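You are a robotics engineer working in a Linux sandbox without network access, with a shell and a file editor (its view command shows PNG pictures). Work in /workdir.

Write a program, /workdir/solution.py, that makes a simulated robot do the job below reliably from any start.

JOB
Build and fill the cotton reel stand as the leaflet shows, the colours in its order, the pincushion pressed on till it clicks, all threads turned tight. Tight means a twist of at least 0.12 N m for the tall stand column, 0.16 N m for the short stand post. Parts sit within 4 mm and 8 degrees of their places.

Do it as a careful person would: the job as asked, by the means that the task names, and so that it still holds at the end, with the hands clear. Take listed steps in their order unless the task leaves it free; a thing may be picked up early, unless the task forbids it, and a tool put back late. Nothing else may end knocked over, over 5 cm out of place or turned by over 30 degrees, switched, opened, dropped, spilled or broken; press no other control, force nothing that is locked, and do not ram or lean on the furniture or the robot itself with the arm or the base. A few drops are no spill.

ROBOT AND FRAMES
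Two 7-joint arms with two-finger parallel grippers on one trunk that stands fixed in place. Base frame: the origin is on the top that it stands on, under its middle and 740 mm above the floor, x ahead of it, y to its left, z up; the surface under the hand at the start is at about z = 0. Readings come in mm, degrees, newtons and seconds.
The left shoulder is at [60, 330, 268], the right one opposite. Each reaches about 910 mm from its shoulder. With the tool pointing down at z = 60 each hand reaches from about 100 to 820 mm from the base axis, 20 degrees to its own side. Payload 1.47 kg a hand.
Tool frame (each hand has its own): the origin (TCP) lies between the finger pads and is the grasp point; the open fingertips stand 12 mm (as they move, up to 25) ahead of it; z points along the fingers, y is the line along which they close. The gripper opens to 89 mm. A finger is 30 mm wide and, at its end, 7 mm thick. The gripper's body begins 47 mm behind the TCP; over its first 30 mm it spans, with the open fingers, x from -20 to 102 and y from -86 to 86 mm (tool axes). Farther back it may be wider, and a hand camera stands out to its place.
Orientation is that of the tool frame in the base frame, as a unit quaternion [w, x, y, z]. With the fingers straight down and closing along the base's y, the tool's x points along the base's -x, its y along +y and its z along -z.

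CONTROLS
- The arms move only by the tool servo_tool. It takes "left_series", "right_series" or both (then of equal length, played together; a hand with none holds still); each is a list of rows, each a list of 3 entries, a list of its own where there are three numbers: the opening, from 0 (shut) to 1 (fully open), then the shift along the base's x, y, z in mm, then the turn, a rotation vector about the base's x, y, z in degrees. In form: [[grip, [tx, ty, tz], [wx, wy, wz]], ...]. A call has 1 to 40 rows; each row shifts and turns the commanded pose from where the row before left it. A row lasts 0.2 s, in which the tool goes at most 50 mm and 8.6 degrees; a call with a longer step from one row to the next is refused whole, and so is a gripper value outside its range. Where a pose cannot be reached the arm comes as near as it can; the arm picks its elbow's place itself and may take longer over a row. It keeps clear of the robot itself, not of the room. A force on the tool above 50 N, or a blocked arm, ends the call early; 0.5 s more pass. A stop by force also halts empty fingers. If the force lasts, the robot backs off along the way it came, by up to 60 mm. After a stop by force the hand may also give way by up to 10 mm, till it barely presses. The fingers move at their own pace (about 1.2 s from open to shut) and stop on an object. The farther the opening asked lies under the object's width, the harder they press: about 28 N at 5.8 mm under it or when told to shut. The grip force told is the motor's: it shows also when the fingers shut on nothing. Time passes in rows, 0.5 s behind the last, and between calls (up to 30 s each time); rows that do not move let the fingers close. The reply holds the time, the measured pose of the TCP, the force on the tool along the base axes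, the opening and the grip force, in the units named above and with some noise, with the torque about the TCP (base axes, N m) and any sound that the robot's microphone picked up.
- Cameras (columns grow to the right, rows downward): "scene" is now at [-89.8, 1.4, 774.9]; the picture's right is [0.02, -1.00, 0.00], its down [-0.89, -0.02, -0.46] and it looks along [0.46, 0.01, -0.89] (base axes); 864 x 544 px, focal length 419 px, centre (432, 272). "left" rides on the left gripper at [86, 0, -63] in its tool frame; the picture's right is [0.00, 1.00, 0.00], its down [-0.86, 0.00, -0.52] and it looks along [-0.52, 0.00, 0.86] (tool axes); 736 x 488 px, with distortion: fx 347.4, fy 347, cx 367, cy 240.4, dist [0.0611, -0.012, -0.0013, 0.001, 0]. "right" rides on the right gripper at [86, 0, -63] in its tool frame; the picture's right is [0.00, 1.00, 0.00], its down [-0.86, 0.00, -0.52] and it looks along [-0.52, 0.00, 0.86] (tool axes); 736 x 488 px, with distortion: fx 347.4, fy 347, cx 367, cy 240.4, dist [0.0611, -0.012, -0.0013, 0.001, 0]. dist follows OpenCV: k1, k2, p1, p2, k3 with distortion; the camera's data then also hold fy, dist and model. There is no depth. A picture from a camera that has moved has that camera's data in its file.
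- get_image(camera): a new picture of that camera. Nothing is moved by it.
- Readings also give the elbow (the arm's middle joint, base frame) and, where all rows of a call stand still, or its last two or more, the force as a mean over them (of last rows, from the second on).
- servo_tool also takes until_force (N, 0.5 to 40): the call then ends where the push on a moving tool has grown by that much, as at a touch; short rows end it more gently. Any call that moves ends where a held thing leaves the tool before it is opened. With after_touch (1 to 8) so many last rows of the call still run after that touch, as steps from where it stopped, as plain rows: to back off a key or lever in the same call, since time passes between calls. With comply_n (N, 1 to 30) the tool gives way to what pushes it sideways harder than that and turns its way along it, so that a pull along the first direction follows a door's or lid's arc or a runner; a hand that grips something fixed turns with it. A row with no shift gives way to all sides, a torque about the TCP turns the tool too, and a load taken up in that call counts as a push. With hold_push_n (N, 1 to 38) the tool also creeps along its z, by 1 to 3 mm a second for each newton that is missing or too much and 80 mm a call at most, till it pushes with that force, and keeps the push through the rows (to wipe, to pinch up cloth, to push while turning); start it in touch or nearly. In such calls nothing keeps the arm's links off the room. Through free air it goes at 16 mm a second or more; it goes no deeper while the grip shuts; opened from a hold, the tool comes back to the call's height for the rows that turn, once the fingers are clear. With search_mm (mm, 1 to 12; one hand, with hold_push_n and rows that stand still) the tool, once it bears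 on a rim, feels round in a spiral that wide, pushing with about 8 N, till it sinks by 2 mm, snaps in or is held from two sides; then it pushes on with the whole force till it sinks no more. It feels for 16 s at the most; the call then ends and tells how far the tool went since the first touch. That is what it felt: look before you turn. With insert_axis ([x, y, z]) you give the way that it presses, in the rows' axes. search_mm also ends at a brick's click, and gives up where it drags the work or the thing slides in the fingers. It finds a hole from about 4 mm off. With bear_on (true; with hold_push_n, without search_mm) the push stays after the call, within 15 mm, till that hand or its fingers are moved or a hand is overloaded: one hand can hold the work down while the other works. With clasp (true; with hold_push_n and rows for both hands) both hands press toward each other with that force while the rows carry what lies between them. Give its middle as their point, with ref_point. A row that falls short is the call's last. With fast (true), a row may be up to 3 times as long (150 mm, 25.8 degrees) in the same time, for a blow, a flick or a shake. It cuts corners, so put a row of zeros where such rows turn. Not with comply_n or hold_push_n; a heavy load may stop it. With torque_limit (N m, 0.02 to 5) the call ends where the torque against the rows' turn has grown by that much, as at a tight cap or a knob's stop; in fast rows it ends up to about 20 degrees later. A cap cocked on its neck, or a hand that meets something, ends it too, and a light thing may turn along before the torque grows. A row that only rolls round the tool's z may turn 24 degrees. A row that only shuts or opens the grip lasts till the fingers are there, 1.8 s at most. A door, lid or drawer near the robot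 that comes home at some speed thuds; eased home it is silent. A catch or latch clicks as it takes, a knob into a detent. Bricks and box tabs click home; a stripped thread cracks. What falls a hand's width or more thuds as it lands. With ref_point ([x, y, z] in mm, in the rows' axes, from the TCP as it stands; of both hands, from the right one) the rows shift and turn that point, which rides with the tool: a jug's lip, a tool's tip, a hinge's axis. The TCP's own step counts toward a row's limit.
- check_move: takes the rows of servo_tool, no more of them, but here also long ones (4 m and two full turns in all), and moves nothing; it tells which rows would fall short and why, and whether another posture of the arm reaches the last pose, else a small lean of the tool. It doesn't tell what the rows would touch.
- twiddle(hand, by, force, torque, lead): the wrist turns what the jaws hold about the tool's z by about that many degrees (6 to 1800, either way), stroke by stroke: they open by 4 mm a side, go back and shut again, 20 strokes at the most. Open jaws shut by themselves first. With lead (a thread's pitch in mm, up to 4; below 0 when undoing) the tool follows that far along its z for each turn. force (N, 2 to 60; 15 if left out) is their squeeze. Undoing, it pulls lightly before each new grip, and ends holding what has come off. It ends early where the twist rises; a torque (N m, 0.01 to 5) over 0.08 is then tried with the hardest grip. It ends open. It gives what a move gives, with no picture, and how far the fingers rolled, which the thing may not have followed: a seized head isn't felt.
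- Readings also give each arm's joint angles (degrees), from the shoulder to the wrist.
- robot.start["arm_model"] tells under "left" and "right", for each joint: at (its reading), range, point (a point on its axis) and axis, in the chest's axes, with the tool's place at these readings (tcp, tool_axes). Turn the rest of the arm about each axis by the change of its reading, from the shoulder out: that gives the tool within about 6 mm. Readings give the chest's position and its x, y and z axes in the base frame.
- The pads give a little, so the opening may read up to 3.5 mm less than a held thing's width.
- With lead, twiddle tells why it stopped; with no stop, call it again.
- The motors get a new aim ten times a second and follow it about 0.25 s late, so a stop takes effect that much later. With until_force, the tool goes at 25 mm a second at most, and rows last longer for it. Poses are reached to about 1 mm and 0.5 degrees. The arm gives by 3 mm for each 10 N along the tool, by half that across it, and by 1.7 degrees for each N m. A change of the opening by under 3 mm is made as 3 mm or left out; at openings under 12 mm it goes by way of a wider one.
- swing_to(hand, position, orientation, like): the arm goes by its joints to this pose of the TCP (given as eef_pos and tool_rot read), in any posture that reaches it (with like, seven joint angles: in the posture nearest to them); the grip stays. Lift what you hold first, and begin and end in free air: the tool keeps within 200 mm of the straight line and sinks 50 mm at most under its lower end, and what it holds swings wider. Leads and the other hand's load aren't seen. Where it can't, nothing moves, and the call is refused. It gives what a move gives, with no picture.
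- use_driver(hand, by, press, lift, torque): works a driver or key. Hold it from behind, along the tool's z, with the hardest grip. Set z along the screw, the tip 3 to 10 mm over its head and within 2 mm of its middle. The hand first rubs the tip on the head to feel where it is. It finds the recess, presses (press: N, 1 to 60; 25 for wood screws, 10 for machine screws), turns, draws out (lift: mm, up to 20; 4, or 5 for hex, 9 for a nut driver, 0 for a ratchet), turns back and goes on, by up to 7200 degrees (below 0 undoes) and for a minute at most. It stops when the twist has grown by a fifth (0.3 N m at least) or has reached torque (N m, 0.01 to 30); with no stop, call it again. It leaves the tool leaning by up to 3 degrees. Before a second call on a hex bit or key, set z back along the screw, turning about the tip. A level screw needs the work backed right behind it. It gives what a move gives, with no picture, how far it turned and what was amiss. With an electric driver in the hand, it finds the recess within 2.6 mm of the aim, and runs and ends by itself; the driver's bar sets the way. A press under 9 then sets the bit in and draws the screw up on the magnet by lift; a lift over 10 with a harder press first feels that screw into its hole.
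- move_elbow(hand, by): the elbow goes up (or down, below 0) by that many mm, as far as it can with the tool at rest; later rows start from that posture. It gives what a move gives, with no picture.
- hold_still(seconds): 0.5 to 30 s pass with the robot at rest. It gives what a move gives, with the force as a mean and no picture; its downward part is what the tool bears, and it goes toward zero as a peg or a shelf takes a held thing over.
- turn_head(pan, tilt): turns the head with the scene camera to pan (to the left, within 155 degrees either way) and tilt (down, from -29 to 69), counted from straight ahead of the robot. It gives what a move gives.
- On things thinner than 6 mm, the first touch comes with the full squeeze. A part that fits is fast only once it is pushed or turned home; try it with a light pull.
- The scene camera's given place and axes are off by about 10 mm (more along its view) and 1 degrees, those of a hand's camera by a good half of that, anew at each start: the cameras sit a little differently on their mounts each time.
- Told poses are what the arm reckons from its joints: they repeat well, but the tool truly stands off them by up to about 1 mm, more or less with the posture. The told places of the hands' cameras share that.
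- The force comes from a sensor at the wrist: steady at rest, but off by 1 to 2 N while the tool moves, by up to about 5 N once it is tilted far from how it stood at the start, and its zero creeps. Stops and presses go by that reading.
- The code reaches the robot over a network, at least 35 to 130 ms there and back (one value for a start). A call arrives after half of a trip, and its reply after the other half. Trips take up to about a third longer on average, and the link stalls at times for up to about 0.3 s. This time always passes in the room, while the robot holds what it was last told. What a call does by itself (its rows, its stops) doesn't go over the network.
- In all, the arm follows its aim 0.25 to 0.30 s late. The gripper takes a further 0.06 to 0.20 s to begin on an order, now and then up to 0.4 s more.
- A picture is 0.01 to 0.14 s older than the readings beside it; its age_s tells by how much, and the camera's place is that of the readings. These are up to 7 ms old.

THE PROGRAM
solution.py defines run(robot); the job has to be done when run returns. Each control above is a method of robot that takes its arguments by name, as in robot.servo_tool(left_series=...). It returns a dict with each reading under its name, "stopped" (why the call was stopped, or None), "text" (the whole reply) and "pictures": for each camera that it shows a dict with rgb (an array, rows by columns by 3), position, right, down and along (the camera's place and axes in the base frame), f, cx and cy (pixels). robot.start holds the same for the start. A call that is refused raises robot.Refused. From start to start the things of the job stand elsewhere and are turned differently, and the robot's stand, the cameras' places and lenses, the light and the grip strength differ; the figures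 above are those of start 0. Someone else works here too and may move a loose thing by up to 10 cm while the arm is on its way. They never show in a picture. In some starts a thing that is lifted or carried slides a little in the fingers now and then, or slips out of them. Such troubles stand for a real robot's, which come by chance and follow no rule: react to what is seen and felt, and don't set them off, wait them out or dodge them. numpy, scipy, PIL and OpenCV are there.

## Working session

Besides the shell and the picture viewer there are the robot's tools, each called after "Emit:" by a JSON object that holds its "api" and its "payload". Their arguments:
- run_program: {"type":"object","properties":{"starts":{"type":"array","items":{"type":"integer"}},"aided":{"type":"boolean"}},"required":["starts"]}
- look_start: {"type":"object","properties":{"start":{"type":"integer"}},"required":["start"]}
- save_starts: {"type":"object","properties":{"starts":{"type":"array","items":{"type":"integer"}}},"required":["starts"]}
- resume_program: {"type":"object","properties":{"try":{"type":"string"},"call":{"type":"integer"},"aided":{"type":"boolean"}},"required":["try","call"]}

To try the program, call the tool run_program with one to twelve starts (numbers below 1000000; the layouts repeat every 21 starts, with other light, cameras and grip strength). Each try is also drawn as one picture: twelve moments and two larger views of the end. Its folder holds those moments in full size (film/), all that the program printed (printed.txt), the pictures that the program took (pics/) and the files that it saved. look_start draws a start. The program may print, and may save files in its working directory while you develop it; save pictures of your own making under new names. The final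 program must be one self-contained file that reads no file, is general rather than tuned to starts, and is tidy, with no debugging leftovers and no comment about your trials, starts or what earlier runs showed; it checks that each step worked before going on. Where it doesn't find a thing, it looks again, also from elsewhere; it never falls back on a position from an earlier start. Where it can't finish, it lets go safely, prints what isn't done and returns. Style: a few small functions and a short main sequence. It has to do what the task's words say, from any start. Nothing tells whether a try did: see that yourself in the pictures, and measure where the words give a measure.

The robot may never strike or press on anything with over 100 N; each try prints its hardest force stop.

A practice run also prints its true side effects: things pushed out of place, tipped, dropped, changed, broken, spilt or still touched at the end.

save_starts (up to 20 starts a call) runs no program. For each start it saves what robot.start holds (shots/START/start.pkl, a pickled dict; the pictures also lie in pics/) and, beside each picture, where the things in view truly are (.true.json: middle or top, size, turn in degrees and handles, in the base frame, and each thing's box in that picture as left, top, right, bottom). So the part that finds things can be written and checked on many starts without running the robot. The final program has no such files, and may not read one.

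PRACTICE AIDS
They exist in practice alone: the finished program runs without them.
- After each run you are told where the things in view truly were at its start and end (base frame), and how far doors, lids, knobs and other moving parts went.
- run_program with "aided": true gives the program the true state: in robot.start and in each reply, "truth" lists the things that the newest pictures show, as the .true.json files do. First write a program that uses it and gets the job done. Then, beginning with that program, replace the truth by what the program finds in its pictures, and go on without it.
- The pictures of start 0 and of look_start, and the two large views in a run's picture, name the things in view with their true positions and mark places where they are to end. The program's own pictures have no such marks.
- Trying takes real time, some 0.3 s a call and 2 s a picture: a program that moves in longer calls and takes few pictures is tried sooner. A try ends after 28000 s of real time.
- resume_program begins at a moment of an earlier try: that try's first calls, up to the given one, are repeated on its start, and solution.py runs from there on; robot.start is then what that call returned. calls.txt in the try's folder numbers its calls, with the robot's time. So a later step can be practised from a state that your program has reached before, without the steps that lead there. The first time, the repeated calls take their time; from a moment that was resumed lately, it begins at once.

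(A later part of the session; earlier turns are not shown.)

```bash
cd /workdir && cat src/c_motion.py src/d_plan.py
```

```text
# ---------------------------------------------------------------- moving

TRAVEL_HEIGHT, FULL_OPENING, WRIST = 300, 88.7, 247


class Trouble(Exception):
    """Something did not go as planned."""


class Slip(Trouble):
    """A part has slipped out of the fingers."""


def tool(facing, pitch=0):
    """Fingers down, with the camera on the side given by facing; pitch leans the hand over to that side."""
    return turn(facing * Z) @ np.diag([1., -1, -1]) @ turn(-pitch * Y)


def upright(R):
    """The tool turned fingers down, if it leans far. The arm swings safely only between such poses."""
    return R if R[2, 2] < -0.82 else tool(bearing(R[:, 1]) + 90)


class Arm:
    def __init__(self, robot, hand):
        self.robot, self.hand = robot, hand
        self.shoulder = np.add(robot.start["chest position"], robot.start["arm_model"][hand]["point"][0])
        self.side = np.sign(self.shoulder[1])
        self.opening, self.mount, self.sounds = FULL_OPENING, np.zeros(6), ""
        self.load = self.source = None    # the part that it holds; how that lay, and the pose in which it was taken
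        self.read(robot.start)

    def read(self, reply):
        """Takes in the readings, and returns why the call was stopped, if it was."""
        p, R = np.array(reply[self.hand + "_eef_pos"]), rotation_of(reply[self.hand + "_tool_rot"])
        if self.load:
            self.load.move(p + R @ self.R.T @ (self.load.p - self.p), R @ self.R.T @ self.load.R)
        self.p, self.R, self.width = p, R, reply[self.hand + "_grip_width"]
        self.twist = reply[self.hand + "_torque"][2]
        self.sounds += str(reply.get("heard") or "")
        if self.load and self.width < self.load.width - 3.6:
            lost, self.load = self.load, None
            raise Slip(f"the {lost.name} slipped out of the fingers")
        return reply["stopped"]

    def row(self, shift=STILL, spin=STILL):
        return [self.opening / FULL_OPENING, shift.tolist(), spin.tolist()]

    def play(self, rows, **options):
        return self.read(self.robot.servo_tool(**{self.hand + "_series": rows}, **options))

    def grip(self, opening):
        self.opening = opening
        self.play([self.row()])

    def release(self, width):
        self.load = None
        self.grip(width + 9)

    def line(self, p, R=None, step=45, **options):
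        """Goes straight to this pose. With until_force, returns whether it touched something on the way."""
        spin = STILL if R is None else turn_between(self.R, R)
        count = int(max(np.linalg.norm(p - self.p) / step, np.linalg.norm(spin) / 8)) + 1
        row = self.row((p - self.p) / count, spin / count)
        for done in range(0, count, 40):
            stopped = self.play([row] * min(40, count - done), **options)
            if stopped and not options:
                raise Trouble(f"the {self.hand} arm was {stopped}")
            if stopped:
                return True
        return False

    def bring(self, place, spin=np.eye(3), **options):
        """Shifts the load to this place, and turns it."""
        return self.line(place + spin @ (self.p - self.load.p), spin @ self.R, **options)

    def posture(self, p, R):
        """For this pose: the wrist's distance and bearing from the shoulder, and the roll of the hand."""
        wrist = p - WRIST * R[:, 2] - self.shoulder
        return np.linalg.norm(wrist), bearing(wrist), wrap(bearing(R[:, 1]) + 90 - bearing(wrist))

    def outward(self, azimuth, radius, z):
        return self.shoulder * [1, 1, 0] + radius * heading(azimuth) + z * Z

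    def swing(self, p, R):
        _, azimuth, roll = self.posture(p, R)
        like = [20 - self.side * azimuth, -15, -20, 120, 0, 75, self.side * roll]    # the elbow a little outward
        quaternion = np.roll(Rotation.from_matrix(R).as_quat(), 1)
        stopped = self.read(self.robot.swing_to(hand=self.hand, position=p.tolist(), orientation=quaternion.tolist(),
                                                like=np.array(like).tolist()))
        if stopped:
            raise Trouble(f"the {self.hand} arm was {stopped}")

    def rise(self):
        if self.p[2] < TRAVEL_HEIGHT - 30:
            self.line(self.p + (TRAVEL_HEIGHT - self.p[2]) * Z, upright(self.R))

    def travel(self, p, R):
        """Goes high over everything to this pose; on a long way round, the arm is drawn in. False if it can't."""
        self.rise()
        start, end = self.posture(self.p, self.R)[1], self.posture(p, R)[1]
        try:
            for azimuth in np.linspace(start, end, int(abs(end - start) / 80) + 2)[1:-1]:
                self.swing(self.outward(azimuth, 400, TRAVEL_HEIGHT), turn((azimuth - end) * Z) @ R)
            self.swing(p, R)
        except self.robot.Refused:
            return False
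        return True

    def get_over(self, p, R):
        """Goes to where the tool can sink straight to this pose. False if it can't."""
        if not self.travel(p + (TRAVEL_HEIGHT - p[2]) * Z, upright(R)):
            return False
        rows = [self.row((p - self.p) / 8, turn_between(self.R, R) / 8)] * 8
        return "every row is in reach" in self.robot.check_move(**{self.hand + "_series": rows})["text"]

    def park(self):
        if self.side * self.posture(self.p, self.R)[1] < 100:
            azimuth = 115 * self.side
            if not self.travel(self.outward(azimuth, 450, 330), tool(azimuth)):
                self.line(self.outward(self.posture(self.p, self.R)[1], 330, TRAVEL_HEIGHT))
                self.travel(self.outward(azimuth, 450, 330), tool(azimuth))

    def look(self):
        self.read(self.robot.hold_still(seconds=0.5))
        return View(self, self.robot.get_image(camera=self.hand)["pictures"][self.hand])


# ---------------------------------------------------------------- choosing how to hold a part


class Grip(NamedTuple):
    cost: float
    arm: Arm
    part: Thing    # either end of a lying reel or pin may be taken as its top
    facing: float
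    pitch: float


def ways_to_grip(part, direct):
    """Each is the part, a pitch of the hand, its possible facings and a cost. With a direct grip it can be fitted.

    At a facing of 0 or 180 the fingers close across a lying part, at 90 on its ends."""
    if not part.lying:
        rate = 0.2 if part.shape in (LARGE_REEL, SMALL_REEL) else 0.6
        return [(part, pitch, range(0, 360, part.shape.period or 15), abs(pitch) * rate) for pitch in (0, 15, 30, -15)]
    ends = [part, part.reversed()] if part.shape in (PIN, LARGE_REEL, SMALL_REEL) else [part]
    ways = [(end, pitch, [180], 18 + pitch / 5) for end in ends for pitch in (-60, -45, -30)]
    facings = [0, 180, 90] if len(ends) > 1 else [0, 180]
    return ways if direct else ways + [(end, pitch, facings, 25) for end in ends for pitch in (0, -20, -40, -60)]


def breadth(part, R):
    """The part's width between the fingers of a tool that is turned like this."""
    return part.shape.height if abs(part.R[:, 2] @ R[:, 1]) > 0.7 else part.width


def grip_pose(part, facing, pitch):
    """The tool's pose for this grip. At any pitch the fingertips stay as far from a standing part's underside.

    A lying part is taken with the lower corners of the fingertips, which then feel for what it lies on."""
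    frame, lean = part.R @ turn(-90 * part.lying * Y), np.radians(pitch)
    R = frame @ tool(facing, pitch)
    if not part.lying:
        height = part.grasp - PAD + 13 * (np.cos(lean) - 1) + 16 * abs(np.sin(lean))
        return part.world(height * Z) - PAD * R[:, 2], R
    along, aside = (part.grasp - 13, 0) if facing != 90 else (part.shape.height / 2, -0.35 * np.cos(lean) ** 4)
    corner = part.p + frame @ [along, aside * part.width, 2.5 - 0.4 * part.width]
    return corner - R @ [-16, 0, fingertip(breadth(part, R))], R


def resting_poses(part, spot, yaw):
    """The part on the table at this spot: standing, then lying in various directions."""
    for R in [attitude(yaw)] + [attitude(way, part.shape.flat) for way in range(0, 360, 60)]:
        rest = part.at(spot - part.shape.height / 2 * R[:, 2], R)
        yield rest.at(rest.p - rest.bottom * Z)


def placing_poses(part, goal, p, R):
    """The poses in which a tool that holds the part from p, R has it at the goal."""
    for yaw in range(0, 360, part.shape.period or 15):
        carried = goal.R @ turn(yaw * Z) @ part.R.T
        yield goal.p + carried @ (p - part.p), carried @ R


def righting(part, goal):
    """The least turn that stands the part as it is to stand at the goal."""
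    yaw = wrap(bearing(goal.R[:, 0]) - bearing(part.R[:, 0]), part.shape.period) if part.shape.period else 0
    return turn(yaw * Z) @ turn(np.degrees(np.cross(part.R[:, 2], Z)))


def hulls(things):
    return np.vstack([thing.world(thing.shape.hull) for thing in things])


def clearance(p, R, opening, things):
    boxes = np.array(hand_boxes(opening)).reshape(-1, 1, 3, 2)
    points = (hulls(things) - p) @ R
    points[:, 1] = np.abs(points[:, 1])
    points = points[apart(points, STILL) < 135]
    return np.linalg.norm(np.maximum(boxes[..., 0] - points, points - boxes[..., 1]).clip(0), axis=2).min(initial=50)


def awkwardness(arm, p, R, part, slack, others, far):
    """0 for an easy pose at the part; infinite if it is out of reach or the hand would hit something.

    Beyond x = far, or just behind a part that has rolled farther, stands the leaflet, leaning back."""
    for pose in (p + (TRAVEL_HEIGHT - p[2]) * Z, upright(R)), (p, R):
        reach, azimuth, roll = arm.posture(*pose)
        if not 175 < reach < 695 or abs(roll) > 160 or abs(azimuth) > 150:
            return np.inf
    opening, far = breadth(part, R) + slack, max(far, hulls([part])[:, 0].max())
    corners = p + hand_corners(opening).reshape(-1, 3) @ R.T
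    room = min(clearance(p, R, opening, others), (far + 0.4 * corners[:, 2] - corners[:, 0]).min())
    wrist = p - WRIST * R[:, 2]
    if wrist[2] < 210:
        room = min(room, np.linalg.norm(hulls(others) - wrist, axis=1).min() - 110)
    if min(room, corners[:, 2].min() + 1, clearance(p, R, opening, [part])) < 0.9:
        return np.inf
    crowding = max(0, 240 - apart(np.array([p, wrist]), arm.shoulder * [1, -1, 1]).min())
    hidden = 1 - unhidden(part.world(part.shape.spots), p + R @ CAMERA, others).mean()
    folding, stretching = max(0, 240 - reach), max(0, reach - 610)
    return (max(0, 14 - room) / 3 + (folding / 11) ** 2 + stretching / 25 + (roll / 110) ** 2 + reach / 600
            + (crowding / 15) ** 2 + 4 * hidden)
```

```bash
cd /workdir && cat src/e_job.py
```

```text
# ---------------------------------------------------------------- the job


class Step(NamedTuple):
    part: Thing
    support: Thing
    seat: np.ndarray    # where the part's underside ends, in the support's frame
    depth: float    # how far above that it first meets the support
    proud: float = 0    # how far above it the part rests till it is turned or pressed home
    twist: float = 0    # N m that make its thread tight


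def leaflet(foot, pins):
    """The steps of the leaflet. The corners count anticlockwise from the far left one."""
    column = Thing("tall stand column", COLUMN, "walnut", 80, 25.5)
    plate = Thing("upper tier plate", PLATE, "walnut", 35, 26.7)
    post = Thing("short stand post", POST, "walnut", 52, 24.9)
    cushion = Thing("pincushion", CUSHION, "crimson", 28, 42)
    large = {2: "yellow", 1: "red", 0: "green", 3: "blue"}
    small = {0: "white", 2: "white", 1: "pink", 3: "pink"}
    return [
        Step(column, foot, FOOT_TOP * Z, 12, 4.6, 0.12),
        *[Step(pins[k], foot, HOLE_CIRCLE * CORNERS[k] + 6 * Z, 14) for k in range(4)],
        *[Step(Thing(f"large {paint} reel", LARGE_REEL, paint, 44, 31.6), pins[k], 14 * Z, 50)
          for k, paint in large.items()],
        Step(plate, column, 85 * Z, 37),
        Step(post, column, 111.5 * Z, 10.5, 4.8, 0.16),
        *[Step(Thing(f"small {paint} reel {k // 2 + 1}", SMALL_REEL, paint, 34, 22.9), plate,
               PLATE_CIRCLE * CORNERS[k] + 8 * Z, 34) for k, paint in small.items()],
        Step(cushion, post, 52 * Z, 9, 1.2),
    ]


def around(place, within):
    return place[:2] - within, place[:2] + within


class Job:
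    def __init__(self, robot):
        self.arms = [Arm(robot, "left"), Arm(robot, "right")]
        self.arm = self.arms[0]    # the one at work
        pins = [Thing(f"brass pin {k + 1}", PIN, "brass", 63, 6.7, slot) for k, slot in enumerate(SLOTS)]
        self.foot, self.block = Thing("foot", FOOT, "iron"), Thing("pin block", BLOCK, "beech", riders=pins)
        self.fixtures = [self.foot, Thing("head pole", HEAD_POLE, "iron"),
                         *[Thing("arm base " + arm.hand, ARM_BASE, "white", p=arm.shoulder * [1, 1, 0])
                           for arm in self.arms]]
        self.steps = leaflet(self.foot, pins[:])
        self.found, self.far, self.tried = [], 475, Counter()

    def others(self, *things):
        """All things whose places are known, but for these and their riders."""
        bases = self.fixtures + self.found + [arm.load for arm in self.arms if arm.load]
        return [thing for base in bases if base not in things for thing in (base, *base.riders) if thing not in things]

    def accept(self, thing, pose):
        thing.move(pose.p, pose.R)
        if thing not in self.others():
            self.found.append(thing)

    def forget(self, thing):
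        for group in (self.found, self.block.riders, self.foot.riders):
            if thing in group:
                group.remove(thing)

    def use(self, arm):
        self.arm = arm
        for other in self.arms:
            if other is not arm:
                other.park()
        return arm

    # ------------------------------------------------------------ finding

    def look_round(self, turned=0, radius=410):
        views = []
        for arm, azimuths in zip(self.arms, ((-60, -12, 35), (35, -12, -60))):
            self.use(arm)
            for azimuth in (np.array(azimuths) + turned) * arm.side:
                if arm.travel(arm.outward(azimuth, radius, 330), tool(azimuth, -15)):
                    views.append(arm.look())
        return views

    def look_closely(self, arm, place):
        """Views of the place from all round."""
        self.use(arm)
        place = np.minimum(place, [self.far - 100, np.inf, 0])
        azimuth = bearing(place - arm.shoulder)
        p = arm.outward(azimuth, np.clip(apart(place, arm.shoulder), 240, 530), 60 if self.foot.riders else 0)
        if arm.travel(p * [1, 1, 0] + TRAVEL_HEIGHT * Z, tool(azimuth - 110)):
            for roll, z, pitch in ((-110, 280, 0), (-55, 180, 0), (0, 260, -20), (0, 180, 0), (55, 180, 0),
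                                   (110, 180, 0), (110, 280, 0)):
                arm.line(p + z * Z, tool(azimuth + roll, pitch))
                yield arm.look()

    def table(self):
        return (-40, self.foot.p[1] - 500), (570, self.foot.p[1] + 500)

    def survey(self):
        """Finds the foot, calibrates both cameras on it and finds the parts."""
        views = self.look_round()
        self.accept(self.foot, detect(self.foot, views, self.others(self.foot), ((60, -450), (480, 450))).thing)
        for arm in self.arms[::-1]:
            views += self.look_closely(arm, self.foot.p)
            foot = calibrate(arm, [view for view in views if view.arm is arm], self.foot)
            if foot is None:
                raise Trouble("the rings of the foot are not to be seen")
            self.foot.move(foot.p, attitude(wrap(bearing(foot.R[:, 0]), 90)))
        parts = [step.part for step in self.steps if step.part.shape is not PIN]
        for thing in sorted([self.block, *parts], key=lambda t: -t.shape.span * t.shape.height):
            match = detect(thing, views, self.others(thing), self.table())
            if match.good:
                self.accept(thing, match.thing)
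                self.far = max(self.far, thing.p[0] + thing.shape.radius + 20)

    def search(self, thing):
        """Looks for the thing all over the table, and makes sure of it from close by."""
        self.forget(thing)
        others, close = self.others(thing), []
        for turned, radius, enough in ((0, 410, 0.2), (20, 300, 0.2), (-15, 500, 0)):
            match = find(thing, self.look_round(turned, radius) + close, others, self.table())
            if match.edge > 0.15:
                place = match.thing.middle
                close = list(self.look_closely(min(self.arms, key=lambda arm: apart(arm.shoulder, place)), place))
                match = find(thing, close, others, around(place, 50)) if close else match
            if match.good and match.worth > enough:
                return self.accept(thing, match.thing)
        raise Trouble(f"the {thing.name} is not to be found")

    def measure(self, thing, view):
        """Measures the thing again. If it has been moved, finds it anew before raising Trouble."""
        others, before = self.others(thing), thing.p
        match = fit_resting(thing, [view], others, 1 if thing in self.block.riders else 5)
        seen = match.likely or (match := detect(thing, [view], others, around(before, 130))).sure
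        if seen:
            self.accept(thing, match.thing)
        else:
            self.search(thing)
        if not seen or apart(thing.p, before) > 8:
            raise Trouble(f"the {thing.name} was not where it had been")

    # ------------------------------------------------------------ carrying

    def goal(self, step):
        lead = 2.5 if step.part.shape is PLATE else 0    # tightening the post takes the plate back by as much
        return step.part.at(step.support.world(step.seat), turn(lead * Z) @ self.foot.R)

    def placings(self, arm, part, goal, p, R):
        """The cost and pose of each way in which the arm, holding the part from p, R, can set it at the goal."""
        others = self.others(part)
        poses = [(awkwardness(arm, *pose, goal, 9, others, self.far), *pose)
                 for pose in placing_poses(part, goal, p, R)]
        return sorted((pose for pose in poses if pose[0] < np.inf), key=lambda pose: pose[0])

    def grips(self, part, goal=None):
        """The grips with which an arm can take the part, and set it at the goal if one is given; the easiest first."""
        grips, others = [], self.others(part)
        for arm, (end, pitch, facings, cost) in product(self.arms, ways_to_grip(part, direct=bool(goal))):
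            cost += self.tried[part.name, arm, pitch] ** 2
            if goal:
                placings = self.placings(arm, end, goal, *grip_pose(end, facings[0], pitch))
                cost += placings[0][0] if placings else np.inf
            picks = [(awkwardness(arm, *grip_pose(end, facing, pitch), end, 14, others, self.far), facing)
                     for facing in facings if cost < np.inf]
            grips += [Grip(cost + pick, arm, end, facing, pitch) for pick, facing in sorted(picks)[:5]]
        return sorted((grip for grip in grips if grip.cost < 100), key=lambda grip: grip.cost)

    def hover(self, part, grip):
        """Brings the hand down to just over the part, measuring it on the way. Returns the pose in which to grip."""
        for height in (95, 35 if part.lying else max(35, part.shape.height - part.grasp + 32)):
            p, R = grip_pose(part, grip.facing, grip.pitch)
            grip.arm.opening = breadth(part, R) + 14
            grip.arm.line(p + height * (Z - 0.5 * part.lying * R[:, 2] * [1, 1, 0]), R)
            view = grip.arm.look()
            if part in self.block.riders:
                self.measure(self.block, view)
            self.measure(part, view)
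        self.tried[part.name, grip.arm, grip.pitch] += 1
        return grip_pose(part, grip.facing, grip.pitch)

    def pick_up(self, part, grips):
        """Takes the part with the first of these grips that is in reach, and returns the arm; None if none is."""
        grip = next((g for g in grips if self.use(g.arm).get_over(*grip_pose(g.part, g.facing, g.pitch))), None)
        if grip is None:
            return None
        self.accept(part, grip.part)
        arm, (p, R) = grip.arm, self.hover(part, grip)
        if arm.line(p + 8 * Z, R, step=5, until_force=5) or not part.lying and arm.line(p, step=4, until_force=5):
            raise Trouble(f"the fingers met something beside the {part.name}")
        if part.lying:
            arm.line(p - 5.5 * Z, step=1.5, until_force=3)
        arm.grip(0)
        if abs(arm.width - breadth(part, R)) > 3:
            arm.release(max(arm.width, breadth(part, R)))
            raise Trouble(f"the fingers missed the {part.name}")
        part.move(part.p + (arm.p - part.middle) @ arm.R[:, 1] * arm.R[:, 1], part.R)
        self.forget(part)
        arm.load, arm.source = part, (part.at(part.p), arm.p + 4 * Z, arm.R)
        arm.line(arm.p + 30 * Z, step=10)
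        return arm

    def rests(self, arm, goal):
        """How the load can be left on the table, with the tool's pose: first handy for the goal, last as it lay."""
        part, rests = arm.load, []
        spots = grid_over(((150, -240), (self.far - 60, 400)))[::12, ::12].reshape(-1, 3)
        room = np.min([other.distance(spots) for other in self.others(part)], 0)
        for spot in spots[np.argsort(0.1 * apart(spots, (goal.p + arm.p) / 2) - room.clip(0, 80))[:10]]:
            for rest in resting_poses(part, spot, bearing(goal.R[:, 0])):
                for cost, p, R in self.placings(arm, part, rest.at(rest.p + 4 * Z), arm.p, arm.R)[:1]:
                    rests.append((cost + min([grip.cost for grip in self.grips(rest, goal)] + [100]), rest, p, R))
        return [rest[1:] for rest in sorted(rests, key=lambda rest: rest[0])] + [arm.source]

    def put_down(self, arm, goal):
        part = arm.load
        for rest, p, R in self.rests(self.use(arm), goal):
            if arm.get_over(p, R):
                arm.line(p + 60 * Z, R)
                arm.line(p + 4 * Z, step=5, until_force=4) or arm.line(p - 12 * Z, step=2, until_force=3)
                arm.release(breadth(part, R))
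                self.accept(part, rest)
                return arm.line(arm.p + 30 * Z, step=15)
        raise Trouble(f"there is no room to put down the {part.name}")

    def unload(self):
        for arm, step in product(self.arms, self.steps):
            if step.part is arm.load:
                self.put_down(arm, self.goal(step))

    def lay_out(self, part):
        """Puts the part in a handier place; if no hand can get at it, one of the loose parts beside it."""
        loose = [step.part for step in self.steps if step.part in self.found and step.part is not part]
        for thing in [part, *sorted(loose, key=lambda thing: thing.distance(part.middle))]:
            if thing.distance(part.middle) < 70 and self.pick_up(thing, self.grips(thing)):
                return self.unload()
        raise Trouble(f"no hand can get at the {part.name}")

    def fetch(self, part, goal):
        """Takes the part so that it can be set at the goal. Where no grip does that, lays things out better first."""
        self.unload()
        holder = self.block if part in self.block.riders else part
        if holder not in self.found:
            self.search(holder)
        for _ in range(4):
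            if arm := self.pick_up(part, self.grips(part, goal)):
                return arm
            self.lay_out(part)
        raise Trouble(f"no grip takes the {part.name} to its place")

    # ------------------------------------------------------------ fitting

    def watch(self, arm):
        """Measures how the part is held and where the stand is, and returns the view."""
        view = arm.look()
        self.accept(arm.load, fit_held(arm.load, view, self.others(arm.load)).thing)
        self.measure(self.foot, view)
        return view

    def aim(self, arm, step):
        """Carries the part over its place, and measures what it is to go on."""
        part, support = step.part, step.support
        for _, p, R in self.placings(self.use(arm), part, self.goal(step), arm.p, arm.R):
            if arm.get_over(p, R):
                break
        else:
            self.put_down(arm, self.goal(step))
            raise Trouble(f"the {part.name} has to be gripped anew")
        arm.line(p + (step.depth + max(42, 2.8 * part.shape.radius)) * Z, R)
        view = self.watch(arm)
        if support is not self.foot:
            match = self.fit_seated(support, [view])
            if match.edge > 0.27:
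                self.accept(support, match.thing)

    def fit_seated(self, part, views):
        if part.shape is PIN:
            return fit(part, views, self.others(part), [], [4 * X, 4 * Y])
        return fit_resting(part, views, self.others(part), 4)

    def insert(self, arm, step):
        """Lowers the part on to its seat. Where it lands beside the mouth, feels round for that."""
        part, force = step.part, 3 if step.part.shape is PIN else 7
        mouth, rest = (step.support.world(step.seat + z * Z) for z in (step.depth, step.proud))
        arm.bring(mouth + 14 * Z, righting(part, self.goal(step)))
        arm.bring(mouth + 4 * Z, step=4, until_force=7) or arm.bring(rest - 5 * Z, step=2, until_force=force)
        self.watch(arm)
        if part.p[2] > rest[2] + 2:
            arm.play([arm.row()] * 2, hold_push_n=force + 1, search_mm=4, insert_axis=[0, 0, -1])
            self.watch(arm)
        if part.p[2] > min((mouth[2] + rest[2]) / 2, rest[2] + 7):
            raise Trouble(f"the {part.name} does not go in")

    def place(self, step):
        """Sets the part on its seat, and lets go of it."""
        arm = next((arm for arm in self.arms if arm.load is step.part), None) or self.fetch(step.part, self.goal(step))
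        arm.sounds = ""
        try:
            self.aim(arm, step)
            self.insert(arm, step)
        except Slip:
            if not self.seen_in_place(arm, step, step.proud):
                raise
        arm.release(step.part.width)
        step.part.move(step.support.world(step.seat + step.proud * Z), step.part.R)
        self.foot.riders.append(step.part)

    def recentre(self, arm, part):
        """Sets the open fingers straight round the part that rests on its seat."""
        arm.opening = part.width + 9
        arm.line(part.p + part.grasp * Z, tool(bearing(arm.R[:, 1]) + 90), step=5)

    def take_hold(self, arm, part):
        arm.grip(0)
        if abs(arm.width - part.width) > 3:
            arm.release(max(arm.width, part.width))
            self.forget(part)
            raise Trouble(f"the {part.name} is not on its seat")

    def screw(self, arm, step):
        part = step.part
        self.recentre(arm, part)
        for _ in range(4):
            if arm.read(arm.robot.twiddle(hand=arm.hand, by=1800, force=20, torque=0.28, lead=1.25)):
                break
        slack, twists = arm.twist, []
        self.take_hold(arm, part)
        while len(twists) < 15 and (len(twists) < 4 or max(twists) < step.twist + 0.05):
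            arm.play([arm.row(spin=-2 * Z), arm.row(), arm.row()])
            twists.append(arm.twist - slack)
        arm.release(part.width)
        if max(twists) < step.twist + 0.05:
            raise Trouble(f"the {part.name} does not get tight")

    def press(self, arm, step):
        self.recentre(arm, step.part)
        self.take_hold(arm, step.part)
        for force in (26, 32, 38):
            arm.line(arm.p - 20 * Z, step=2, until_force=force)
            if "snap" in arm.sounds or "click" in arm.sounds:
                return arm.release(step.part.width)
        arm.release(step.part.width)
        raise Trouble(f"the {step.part.name} does not click")

    def glimpses(self, arm, place):
        """Draws the hand back, and gives views of the place: from there, then from other sides."""
        arm.line(arm.p + 30 * Z, step=15)
        arm.line(arm.p + 55 * Z)
        yield arm.look()
        facing = bearing(arm.R[:, 1]) + 90
        for turned in (90, -90, 180):
            if arm.travel(place * [1, 1, 0] + TRAVEL_HEIGHT * Z, tool(facing + turned)):
                yield arm.look()

    def seen_in_place(self, arm, step, proud=0):
        """Whether the part is seen on its seat: plainly from one side, or else from several."""
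        views = []
        for view in self.glimpses(arm, self.goal(step).p):
            views.append(view)
            foot = fit_resting(self.foot, [view], self.others(self.foot), 5)
            if foot.likely:
                self.accept(self.foot, foot.thing)
            goal = self.goal(step)
            match = self.fit_seated(goal.at(goal.p + proud * Z), views)
            if match.good and (match.edge > 0.45 or len(views) > 1):
                step.part.move(match.thing.p, match.thing.R)
                return True
        return False

    def do(self, step):
        if step.part not in self.foot.riders:
            self.place(step)
        if step.twist:
            self.screw(self.arm, step)
        elif step.proud:
            self.press(self.arm, step)
        self.forget(step.part)
        if not self.seen_in_place(self.arm, step):
            raise Trouble(f"the {step.part.name} is not in its place")
        self.foot.riders.append(step.part)

    def leave(self):
        """Puts down what is still held, and takes both hands clear."""
        self.unload()
        for arm in self.arms:
            arm.park()


def persist(robot, action, *arguments, tries=8):
    """Tries the action till it works, and returns whether it did."""
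    for _ in range(tries):
        try:
            action(*arguments)
            return True
        except (Trouble, robot.Refused) as trouble:
            print(trouble)
    return False


def run(robot):
    job = Job(robot)
    left = job.steps[:]
    if persist(robot, job.survey):
        while left and persist(robot, job.do, left[0]):
            left.pop(0)
    persist(robot, job.leave)
    print("not done: " + ", ".join(step.part.name for step in left) if left else "the stand is built")
```

```bash
cd /workdir && cat dev/rec.py dev/e20.py dev/mkresume.py dev/lg.sh dev/sub.py; ls runs/061*; dev/lg.sh runs/061_start104 | tail -40; sed -n 78,100p runs/061_start104/calls.txt | cut -c1-260
```

```text
# ---------------------------------------------------------------- dev recorder
import pickle as _pk, builtins as _bi, time as _time, sys as _sys
np.set_printoptions(suppress=True, linewidth=220, precision=1)
_log = open("log.txt", "w", buffering=1)
def dbg(*a): _bi.print(*a, file=_log)
def print(*a): _bi.print(f"t{_S.last['clock']:.0f}", *a); dbg("PRINT", *a); _lost.append('not to be found' in str(a[0])); assert sum(_lost) < 4 or 'CRASH' in a
_S = None; _lost = []
_tf = open('truths.pkl', 'wb')
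_KIND = {FOOT: 'iron stand', COLUMN: 'tall', PIN: 'brass', PLATE: 'upper', POST: 'short', CUSHION: 'pincush', LARGE_REEL: 'large', SMALL_REEL: 'small', BLOCK: 'pin block'}
def _true(t):
    c = t.world(t.shape.height / 2 * Z); T = [u for u in _S.truth or [] if u['name'].startswith(_KIND.get(t.shape, '?'))]
    if not T: return ''
    u = min(T, key=lambda u: np.linalg.norm(u['centre'] - c))
    return f"true-est {np.array(u['centre']) - c} tilt {u['tilt']}" + (f" dyaw {wrap(u['yaw'] - bearing(t.R[:, 0]), 90):.1f}" if t.shape.period else f" ddir {wrap(u['yaw'] - bearing(t.R[:, 2]), 90):.0f}" if t.lying else '')
class _Rec:
    def __init__(s, robot):
        s._r = robot; s.start = robot.start; s.Refused = robot.Refused; s.n = 0; s.last = dict(robot.start); s.truth = robot.start.get('truth'); s.job = None; s.h = 'left'
    def __getattr__(s, name):
        f = getattr(s._r, name)
        def call(**k):
            try: r = f(**k)
            except s.Refused as e:
                dbg('   REFUSED', name, np.array(k.get('position', [])), str(e)[:200]); raise
            s.n += 1; s.truth = r.get('truth') or s.truth
            if r.get('truth'): _pk.dump((s.n, name, r.get('clock'), r['truth']), _tf); _tf.flush()
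            if name == 'get_image':
                h = k['camera']; pic = dict(r['pictures'][h])
                pic.update(p=np.array(s.last[h + '_eef_pos']), R=rotation_of(s.last[h + '_tool_rot']), w=s.last[h + '_grip_width'], hand=h, truth=s.truth); del pic['rgb']
                if s.job:
                    pic['mount'] = [a.mount for a in s.job.arms if a.hand == h][0]
                    pic['things'] = [(t.name, t.p, t.R) for t in s.job.others()]; pic['load'] = [a.load.name for a in s.job.arms if a.load]
                pic['png'] = cv2.imencode('.jpg', r['pictures'][h]['rgb'], [1, 97, cv2.IMWRITE_JPEG_SAMPLING_FACTOR, cv2.IMWRITE_JPEG_SAMPLING_FACTOR_444])[1].tobytes()
                _pk.dump(pic, open(f'v{s.n:04d}_{h[0]}.pkl', 'wb')); dbg(f'   #{s.n} image {h}')
            elif name == 'check_move':
                if 'every row is in reach' not in r['text']: dbg(f'   #{s.n} check', r['text'][:260].replace('\n', ' '))
            else:
                s.last = r; h = s.h = k.get('hand') or ('left' if 'left_series' in k else 'right' if 'right_series' in k else s.h)
                x = {a: b for a, b in k.items() if not a.endswith('series') and a not in ('hand', 'orientation', 'like', 'position')}
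                load = [a.load for a in s.job.arms if a.load] if s.job else []
                if name != 'hold_still' or r.get('heard') or r['stopped']:
                    dbg(f"   #{s.n} t{r['clock']:.0f} {name[:5]} {h[0]}", np.array(r[h + '_eef_pos']), 'f', np.array(r[h + '_ft_force']), 'tz %.2f' % r[h + '_torque'][2], 'w', r[h + '_grip_width'],
                        *x.values(), (r['stopped'] or '').split(';')[0].replace('the force on the tool changed by as much as was asked', 'touch'), r.get('heard') or '', r.get('fingers rolled', ''), np.round(r[h + '_joint angles']).astype(int) if name == 'swing_to' else '')
            return r
        return call
_fit, _detect, _depth = fit, detect, [0]
def fit(thing, views, others, shifts, turns=(), *a, **k):
    m = _fit(thing, views, others, shifts, turns, *a, **k)
    if not _depth[0]: dbg(f'   fit {thing.name} {len(shifts)}+{len(turns)} d', m.thing.p - thing.p, turn_between(thing.R, m.thing.R), f'e{m.edge:.2f} c{m.colour:.2f}', _true(m.thing))
    return m
def detect(thing, *a, **k):
    _depth[0] += 1; m = _detect(thing, *a, **k); _depth[0] -= 1
    dbg(f'   detect {thing.name}', m.thing.p, f'e{m.edge:.2f} c{m.colour:.2f}', _true(m.thing)); return m
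_detect_fallen = detect_fallen
def detect_fallen(thing, *a, **k):
    _depth[0] += 1; m = _detect_fallen(thing, *a, **k); _depth[0] -= 1
    dbg(f'   fallen {thing.name}', m.thing.middle, 'tilt %.0f dir %.0f' % (m.thing.tilt, bearing(m.thing.R[:, 2])), f'e{m.edge:.2f} c{m.colour:.2f}', _true(m.thing)); return m
_fit_held = fit_held
def fit_held(part, view, *a):
    _depth[0] += 1; m = _fit_held(part, view, *a); _depth[0] -= 1
    d = m.thing.p - part.p
    dbg(f'   held {part.name}', d, turn_between(part.R, m.thing.R), f'e{m.edge:.2f}', _true(m.thing), 'SLID' if abs(d[2]) > .01 else ''); return m
def _trace(name):
    f = getattr(Job, name)
    def g(self, *a, **k):
        _S.job = self
        dbg(f"{name.upper()} t{_S.last['clock']:.0f}", *[getattr(getattr(x, 'part', x), 'name', getattr(x, 'hand', '')) for x in a[:2]])
        if name == 'hover': dbg('   grip', a[1].arm.hand, 'cost %.1f' % a[1].cost, a[1].facing, a[1].pitch, 'tilt %.0f dir %.0f' % (a[0].tilt, bearing(a[0].R[:, 2])), a[0].middle)
        return f(self, *a, **k)
    setattr(Job, name, g)
for _n in ('survey', 'search', 'fetch', 'aim', 'insert', 'screw', 'press', 'seen_in_place', 'put_down', 'hover'): _trace(_n)
_run = run
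def run(robot):
    global _S
    t = _time.time(); dbg('wall start', _time.strftime('%H:%M:%S')); _S = _Rec(robot)
    try: (globals().get('experiment') or _run)(_S)
    except Exception as e:
        import traceback; dbg(traceback.format_exc()); print('CRASH', repr(e)[:150], traceback.extract_tb(e.__traceback__)[-1].lineno)
    finally: dbg('wall', _time.time() - t, 'cpu', _time.process_time())

_persist = persist
def persist(robot, action, *arguments, tries=3): return _persist(robot, action, *arguments, tries=tries)
"""mkresume.py RUNDIR CALL NSTEPS_DONE -> tmp/res.py : go on from that moment with the state the program had"""
import sys,glob,pickle,numpy as np
d,n,done=sys.argv[1],int(sys.argv[2]),int(sys.argv[3])
fs=[f for f in sorted(glob.glob(f'/workdir/runs/{d}/v*.pkl')) if int(f[-10:-6])<=n]
p=pickle.load(open(fs[-1],'rb'))
mounts={h:pickle.load(open([f for f in fs if f[-5]==h[0]][-1],'rb'))['mount'].tolist() for h in('left','right')}
things={name:(P.tolist(),R.tolist()) for name,P,R in p['things']}
open('/workdir/tmp/res.py','w').write(f'''
def experiment(robot):
    job = Job(robot); _S.job = job
    things, mounts, load = {things!r}, {mounts!r}, {p['load']!r}
    for arm in job.arms: arm.mount = np.array(mounts[arm.hand]); arm.opening = arm.width
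    job.arm = job.arms[{int(p['hand']=='right')}]
    for k, t in enumerate([job.foot, job.block] + [s.part for s in job.steps]):
        if t.name not in things: job.forget(t); continue
        t.p, t.R = map(np.array, things[t.name])
        if 2 <= k < 2 + {done}: job.forget(t); job.foot.riders.append(t)
        elif t.name in load: job.forget(t); job.arm.load = t; job.arm.opening = 0
        elif t in job.block.riders and t.tilt < 5 and job.block.distance(t.p) < 0: pass
        elif k: job.forget(t); job.found.append(t)
    job.far = 530
    left = job.steps[{done}:]
    while left and persist(robot, job.do, left[0]): left.pop(0)
    persist(robot, job.leave)
    print("not done: " + ", ".join(step.part.name for step in left) if left else "the stand is built")
''')
#!/bin/bash
# lg.sh RUNDIR [from-pattern] : condensed log
grep -v " swing \| image " /workdir/runs/$1/log.txt | awk -v p="${2:-SURVEY}" '$0~p{f=1} f' | grep -v "servo . .* w 88.9 *$" | grep -v "servo . \[.* \(2[34][0-9]\|3[0-9][0-9]\)\.[0-9 ]\] f" | cut -c1-170
A,B,C,D,J=['/workdir/src/'+n for n in ('a_shapes.py','b_vision.py','c_motion.py','d_plan.py','e_job.py')]
def sub(f,a,b):
    s=open(f).read(); assert s.count(a)==1,(f,a,s.count(a)); open(f,'w').write(s.replace(a,b))
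runs/061_start104:
calls.txt
film
film.png
log.txt
pics
printed.txt
solution.py
truths.pkl
v0006_l.pkl
v0009_l.pkl
v0012_l.pkl
v0018_r.pkl
v0021_r.pkl
v0024_r.pkl
v0028_r.pkl
v0031_r.pkl
v0034_r.pkl
v0037_r.pkl
v0040_r.pkl
v0043_r.pkl
v0046_r.pkl
v0055_l.pkl
v0058_l.pkl
v0061_l.pkl
v0064_l.pkl
v0067_l.pkl
v0070_l.pkl
v0073_l.pkl
v0082_r.pkl
v0085_r.pkl
v0097_l.pkl
v0100_l.pkl
v0103_l.pkl
v0108_r.pkl
v0111_r.pkl
v0114_r.pkl
v0122_l.pkl
v0125_l.pkl
v0128_l.pkl
v0131_l.pkl
v0134_l.pkl
v0137_l.pkl
v0140_l.pkl
v0143_l.pkl
v0146_l.pkl
v0149_l.pkl
v0153_r.pkl
v0156_r.pkl
v0159_r.pkl
v0166_l.pkl
v0169_l.pkl
v0172_l.pkl
v0178_r.pkl
v0181_r.pkl
v0184_r.pkl
v0192_l.pkl
v0195_l.pkl
v0198_l.pkl
v0204_r.pkl
v0207_r.pkl
v0210_r.pkl
v0218_l.pkl
v0221_l.pkl
v0224_l.pkl
v0227_l.pkl
v0230_l.pkl
v0233_l.pkl
v0236_l.pkl
v0239_l.pkl
v0242_l.pkl
v0245_l.pkl
v0249_r.pkl
v0252_r.pkl
v0255_r.pkl
v0262_l.pkl
v0265_l.pkl
v0268_l.pkl
v0274_r.pkl
v0277_r.pkl
v0280_r.pkl

runs/061_start203:
calls.txt
film
film.png
log.txt
pics
printed.txt
solution.py
truths.pkl
v0005_l.pkl
v0008_l.pkl
v0011_l.pkl
v0017_r.pkl
v0020_r.pkl
v0023_r.pkl
v0027_r.pkl
v0030_r.pkl
v0033_r.pkl
v0036_r.pkl
v0039_r.pkl
v0042_r.pkl
v0045_r.pkl
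v0054_l.pkl
v0057_l.pkl
v0060_l.pkl
v0063_l.pkl
v0066_l.pkl
v0069_l.pkl
v0072_l.pkl
v0077_l.pkl
v0080_l.pkl
v0090_l.pkl
v0095_l.pkl
v0109_l.pkl
v0120_r.pkl
v0123_r.pkl
v0133_r.pkl
v0138_r.pkl
v0143_r.pkl
v0153_l.pkl
v0156_l.pkl
v0166_l.pkl
v0171_l.pkl
v0174_l.pkl
v0179_l.pkl
v0185_l.pkl
v0188_l.pkl
v0198_l.pkl
v0203_l.pkl
v0208_l.pkl
v0214_l.pkl
v0217_l.pkl
v0227_l.pkl
v0232_l.pkl
v0237_l.pkl
v0243_l.pkl
v0246_l.pkl
v0256_l.pkl
v0261_l.pkl
v0266_l.pkl
v0272_l.pkl
v0275_l.pkl
v0285_l.pkl
v0290_l.pkl
v0295_l.pkl
v0301_l.pkl
v0304_l.pkl
v0314_l.pkl
v0319_l.pkl
v0324_l.pkl
v0330_l.pkl
v0333_l.pkl
v0343_l.pkl
v0348_l.pkl
v0353_l.pkl
v0363_r.pkl
v0366_r.pkl
v0376_r.pkl
v0381_r.pkl
v0386_r.pkl
v0392_r.pkl
v0395_r.pkl
v0405_r.pkl
v0410_r.pkl
v0424_r.pkl
v0430_r.pkl
v0433_r.pkl
v0443_r.pkl
v0448_r.pkl
v0453_r.pkl
v0459_r.pkl
v0462_r.pkl
v0472_r.pkl
v0477_r.pkl
v0480_r.pkl
v0485_r.pkl
v0491_r.pkl
v0494_r.pkl
v0504_r.pkl
v0509_r.pkl
v0514_r.pkl
v0524_l.pkl
v0527_l.pkl
v0537_l.pkl
v0542_l.pkl
v0547_l.pkl
v0557_r.pkl
v0560_r.pkl
v0566_r.pkl
v0569_r.pkl
v0579_r.pkl
v0584_r.pkl
v0593_r.pkl

runs/061_start225:
calls.txt
film
film.png
log.txt
pics
printed.txt
solution.py
truths.pkl
v0005_l.pkl
v0008_l.pkl
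v0011_l.pkl
v0017_r.pkl
v0020_r.pkl
v0023_r.pkl
v0027_r.pkl
v0030_r.pkl
v0033_r.pkl
v0036_r.pkl
v0039_r.pkl
v0042_r.pkl
v0045_r.pkl
v0054_l.pkl
v0057_l.pkl
v0060_l.pkl
v0063_l.pkl
v0066_l.pkl
v0069_l.pkl
v0072_l.pkl
v0081_r.pkl
v0084_r.pkl
v0094_r.pkl
v0099_r.pkl
v0113_r.pkl
v0117_r.pkl
v0126_l.pkl
v0129_l.pkl
v0139_l.pkl
v0144_l.pkl
v0149_l.pkl
v0155_l.pkl
v0158_l.pkl
v0168_l.pkl
v0173_l.pkl
v0178_l.pkl
v0184_l.pkl
v0187_l.pkl
v0197_l.pkl
v0202_l.pkl
v0207_l.pkl
v0213_l.pkl
v0216_l.pkl
v0226_l.pkl
v0231_l.pkl
v0236_l.pkl
v0242_l.pkl
v0245_l.pkl
v0255_l.pkl
v0260_l.pkl
v0265_l.pkl
v0271_l.pkl
v0274_l.pkl
v0284_l.pkl
v0289_l.pkl
v0292_l.pkl
v0298_l.pkl
v0303_l.pkl
v0306_l.pkl
v0312_l.pkl
v0317_l.pkl
v0320_l.pkl

runs/061_start226:
calls.txt
film
film.png
log.txt
pics
printed.txt
solution.py
truths.pkl
v0005_l.pkl
v0008_l.pkl
v0011_l.pkl
v0016_r.pkl
v0019_r.pkl
v0022_r.pkl
v0026_r.pkl
v0029_r.pkl
v0032_r.pkl
v0035_r.pkl
v0038_r.pkl
v0041_r.pkl
v0044_r.pkl
v0053_l.pkl
v0056_l.pkl
v0059_l.pkl
v0062_l.pkl
v0065_l.pkl
v0068_l.pkl
v0071_l.pkl
v0076_l.pkl
v0079_l.pkl
v0089_l.pkl
v0094_l.pkl
v0108_l.pkl
v0112_l.pkl
v0117_l.pkl
v0120_l.pkl
v0130_l.pkl
v0135_l.pkl
v0138_l.pkl
v0143_l.pkl
v0149_l.pkl
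v0152_l.pkl
v0162_l.pkl
v0167_l.pkl
v0170_l.pkl
v0175_l.pkl
v0179_l.pkl
v0184_l.pkl
v0187_l.pkl
v0197_l.pkl
v0202_l.pkl
v0207_l.pkl
v0213_l.pkl
v0216_l.pkl
v0226_l.pkl
v0231_l.pkl
v0234_l.pkl
v0239_l.pkl
v0246_l.pkl
v0249_l.pkl
v0260_l.pkl
v0265_l.pkl
v0270_l.pkl
v0277_l.pkl
v0280_l.pkl
v0291_l.pkl
v0296_l.pkl
v0301_l.pkl
v0307_l.pkl
v0310_l.pkl
v0320_l.pkl
v0325_l.pkl
v0330_l.pkl
v0336_l.pkl
v0339_l.pkl
v0349_l.pkl
v0354_l.pkl
v0359_l.pkl
v0365_l.pkl
v0368_l.pkl
v0378_l.pkl
v0383_l.pkl
v0388_l.pkl
v0398_r.pkl
v0401_r.pkl
v0411_r.pkl
v0416_r.pkl
v0430_r.pkl
v0434_r.pkl
v0439_r.pkl
v0442_r.pkl
v0452_r.pkl
v0457_r.pkl
v0462_r.pkl
v0473_l.pkl
v0476_l.pkl
v0486_l.pkl
v0491_l.pkl
v0496_l.pkl
v0507_r.pkl
v0510_r.pkl
v0520_r.pkl
v0525_r.pkl
v0530_r.pkl
v0541_l.pkl
v0544_l.pkl
v0554_l.pkl
v0559_l.pkl
v0562_l.pkl
v0567_l.pkl
v0573_l.pkl
v0576_l.pkl
v0586_l.pkl
v0591_l.pkl
v0600_l.pkl

runs/061_start238:
calls.txt
film
film.png
log.txt
pics
printed.txt
solution.py
truths.pkl
v0005_l.pkl
v0008_l.pkl
v0011_l.pkl
v0015_r.pkl
v0018_r.pkl
v0021_r.pkl
v0025_r.pkl
v0028_r.pkl
v0031_r.pkl
v0034_r.pkl
v0037_r.pkl
v0040_r.pkl
v0043_r.pkl
v0052_l.pkl
v0055_l.pkl
v0058_l.pkl
v0061_l.pkl
v0064_l.pkl
v0067_l.pkl
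v0070_l.pkl
v0075_l.pkl
v0078_l.pkl
v0088_l.pkl
v0093_l.pkl
v0107_l.pkl
v0113_l.pkl
v0116_l.pkl
v0126_l.pkl
v0131_l.pkl
v0134_l.pkl
v0139_l.pkl
v0145_l.pkl
v0148_l.pkl
v0158_l.pkl
v0163_l.pkl
v0168_l.pkl
v0174_l.pkl
v0177_l.pkl
v0187_l.pkl
v0192_l.pkl
v0197_l.pkl
v0203_l.pkl
v0206_l.pkl
v0216_l.pkl
v0221_l.pkl
v0226_l.pkl
v0232_l.pkl
v0235_l.pkl
v0245_l.pkl
v0250_l.pkl
v0255_l.pkl
v0261_l.pkl
v0264_l.pkl
v0274_l.pkl
v0279_l.pkl
v0284_l.pkl
v0290_l.pkl
v0293_l.pkl
v0303_l.pkl
v0308_l.pkl
v0313_l.pkl
v0319_l.pkl
v0322_l.pkl
v0332_l.pkl
v0337_l.pkl
v0342_l.pkl
v0348_l.pkl
v0351_l.pkl
v0361_l.pkl
v0366_l.pkl
v0371_l.pkl
v0377_l.pkl
v0380_l.pkl
v0390_l.pkl
v0395_l.pkl
v0409_l.pkl
v0413_l.pkl
v0422_r.pkl
v0425_r.pkl
v0435_r.pkl
v0440_r.pkl
v0445_r.pkl
v0456_l.pkl
v0459_l.pkl
v0469_l.pkl
v0474_l.pkl
v0479_l.pkl
v0489_r.pkl
v0492_r.pkl
v0502_r.pkl
v0507_r.pkl
v0512_r.pkl
v0518_r.pkl
v0521_r.pkl
v0531_r.pkl
v0536_r.pkl
v0541_r.pkl
v0547_r.pkl
v0550_r.pkl
v0560_r.pkl
v0565_r.pkl
v0574_r.pkl
78 149.4 s swing_to
79 149.5 s check_move
80 150.8 s servo_tool
81 151.9 s hold_still
82 152.0 s get_image
83 153.0 s servo_tool
84 154.2 s hold_still
85 154.3 s get_image
86 157.9 s servo_tool
87 159.2 s servo_tool
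88 160.6 s servo_tool
89 162.4 s servo_tool
90 164.1 s servo_tool
91 166.2 s swing_to
92 169.2 s swing_to
93 172.1 s swing_to
94 174.0 s swing_to
95 176.6 s swing_to
96 177.8 s hold_still
97 177.9 s get_image
98 180.5 s swing_to
99 181.8 s hold_still
100 181.9 s get_imagegrep: /workdir/runs/runs/061_start104/log.txt: No such file or directory
```

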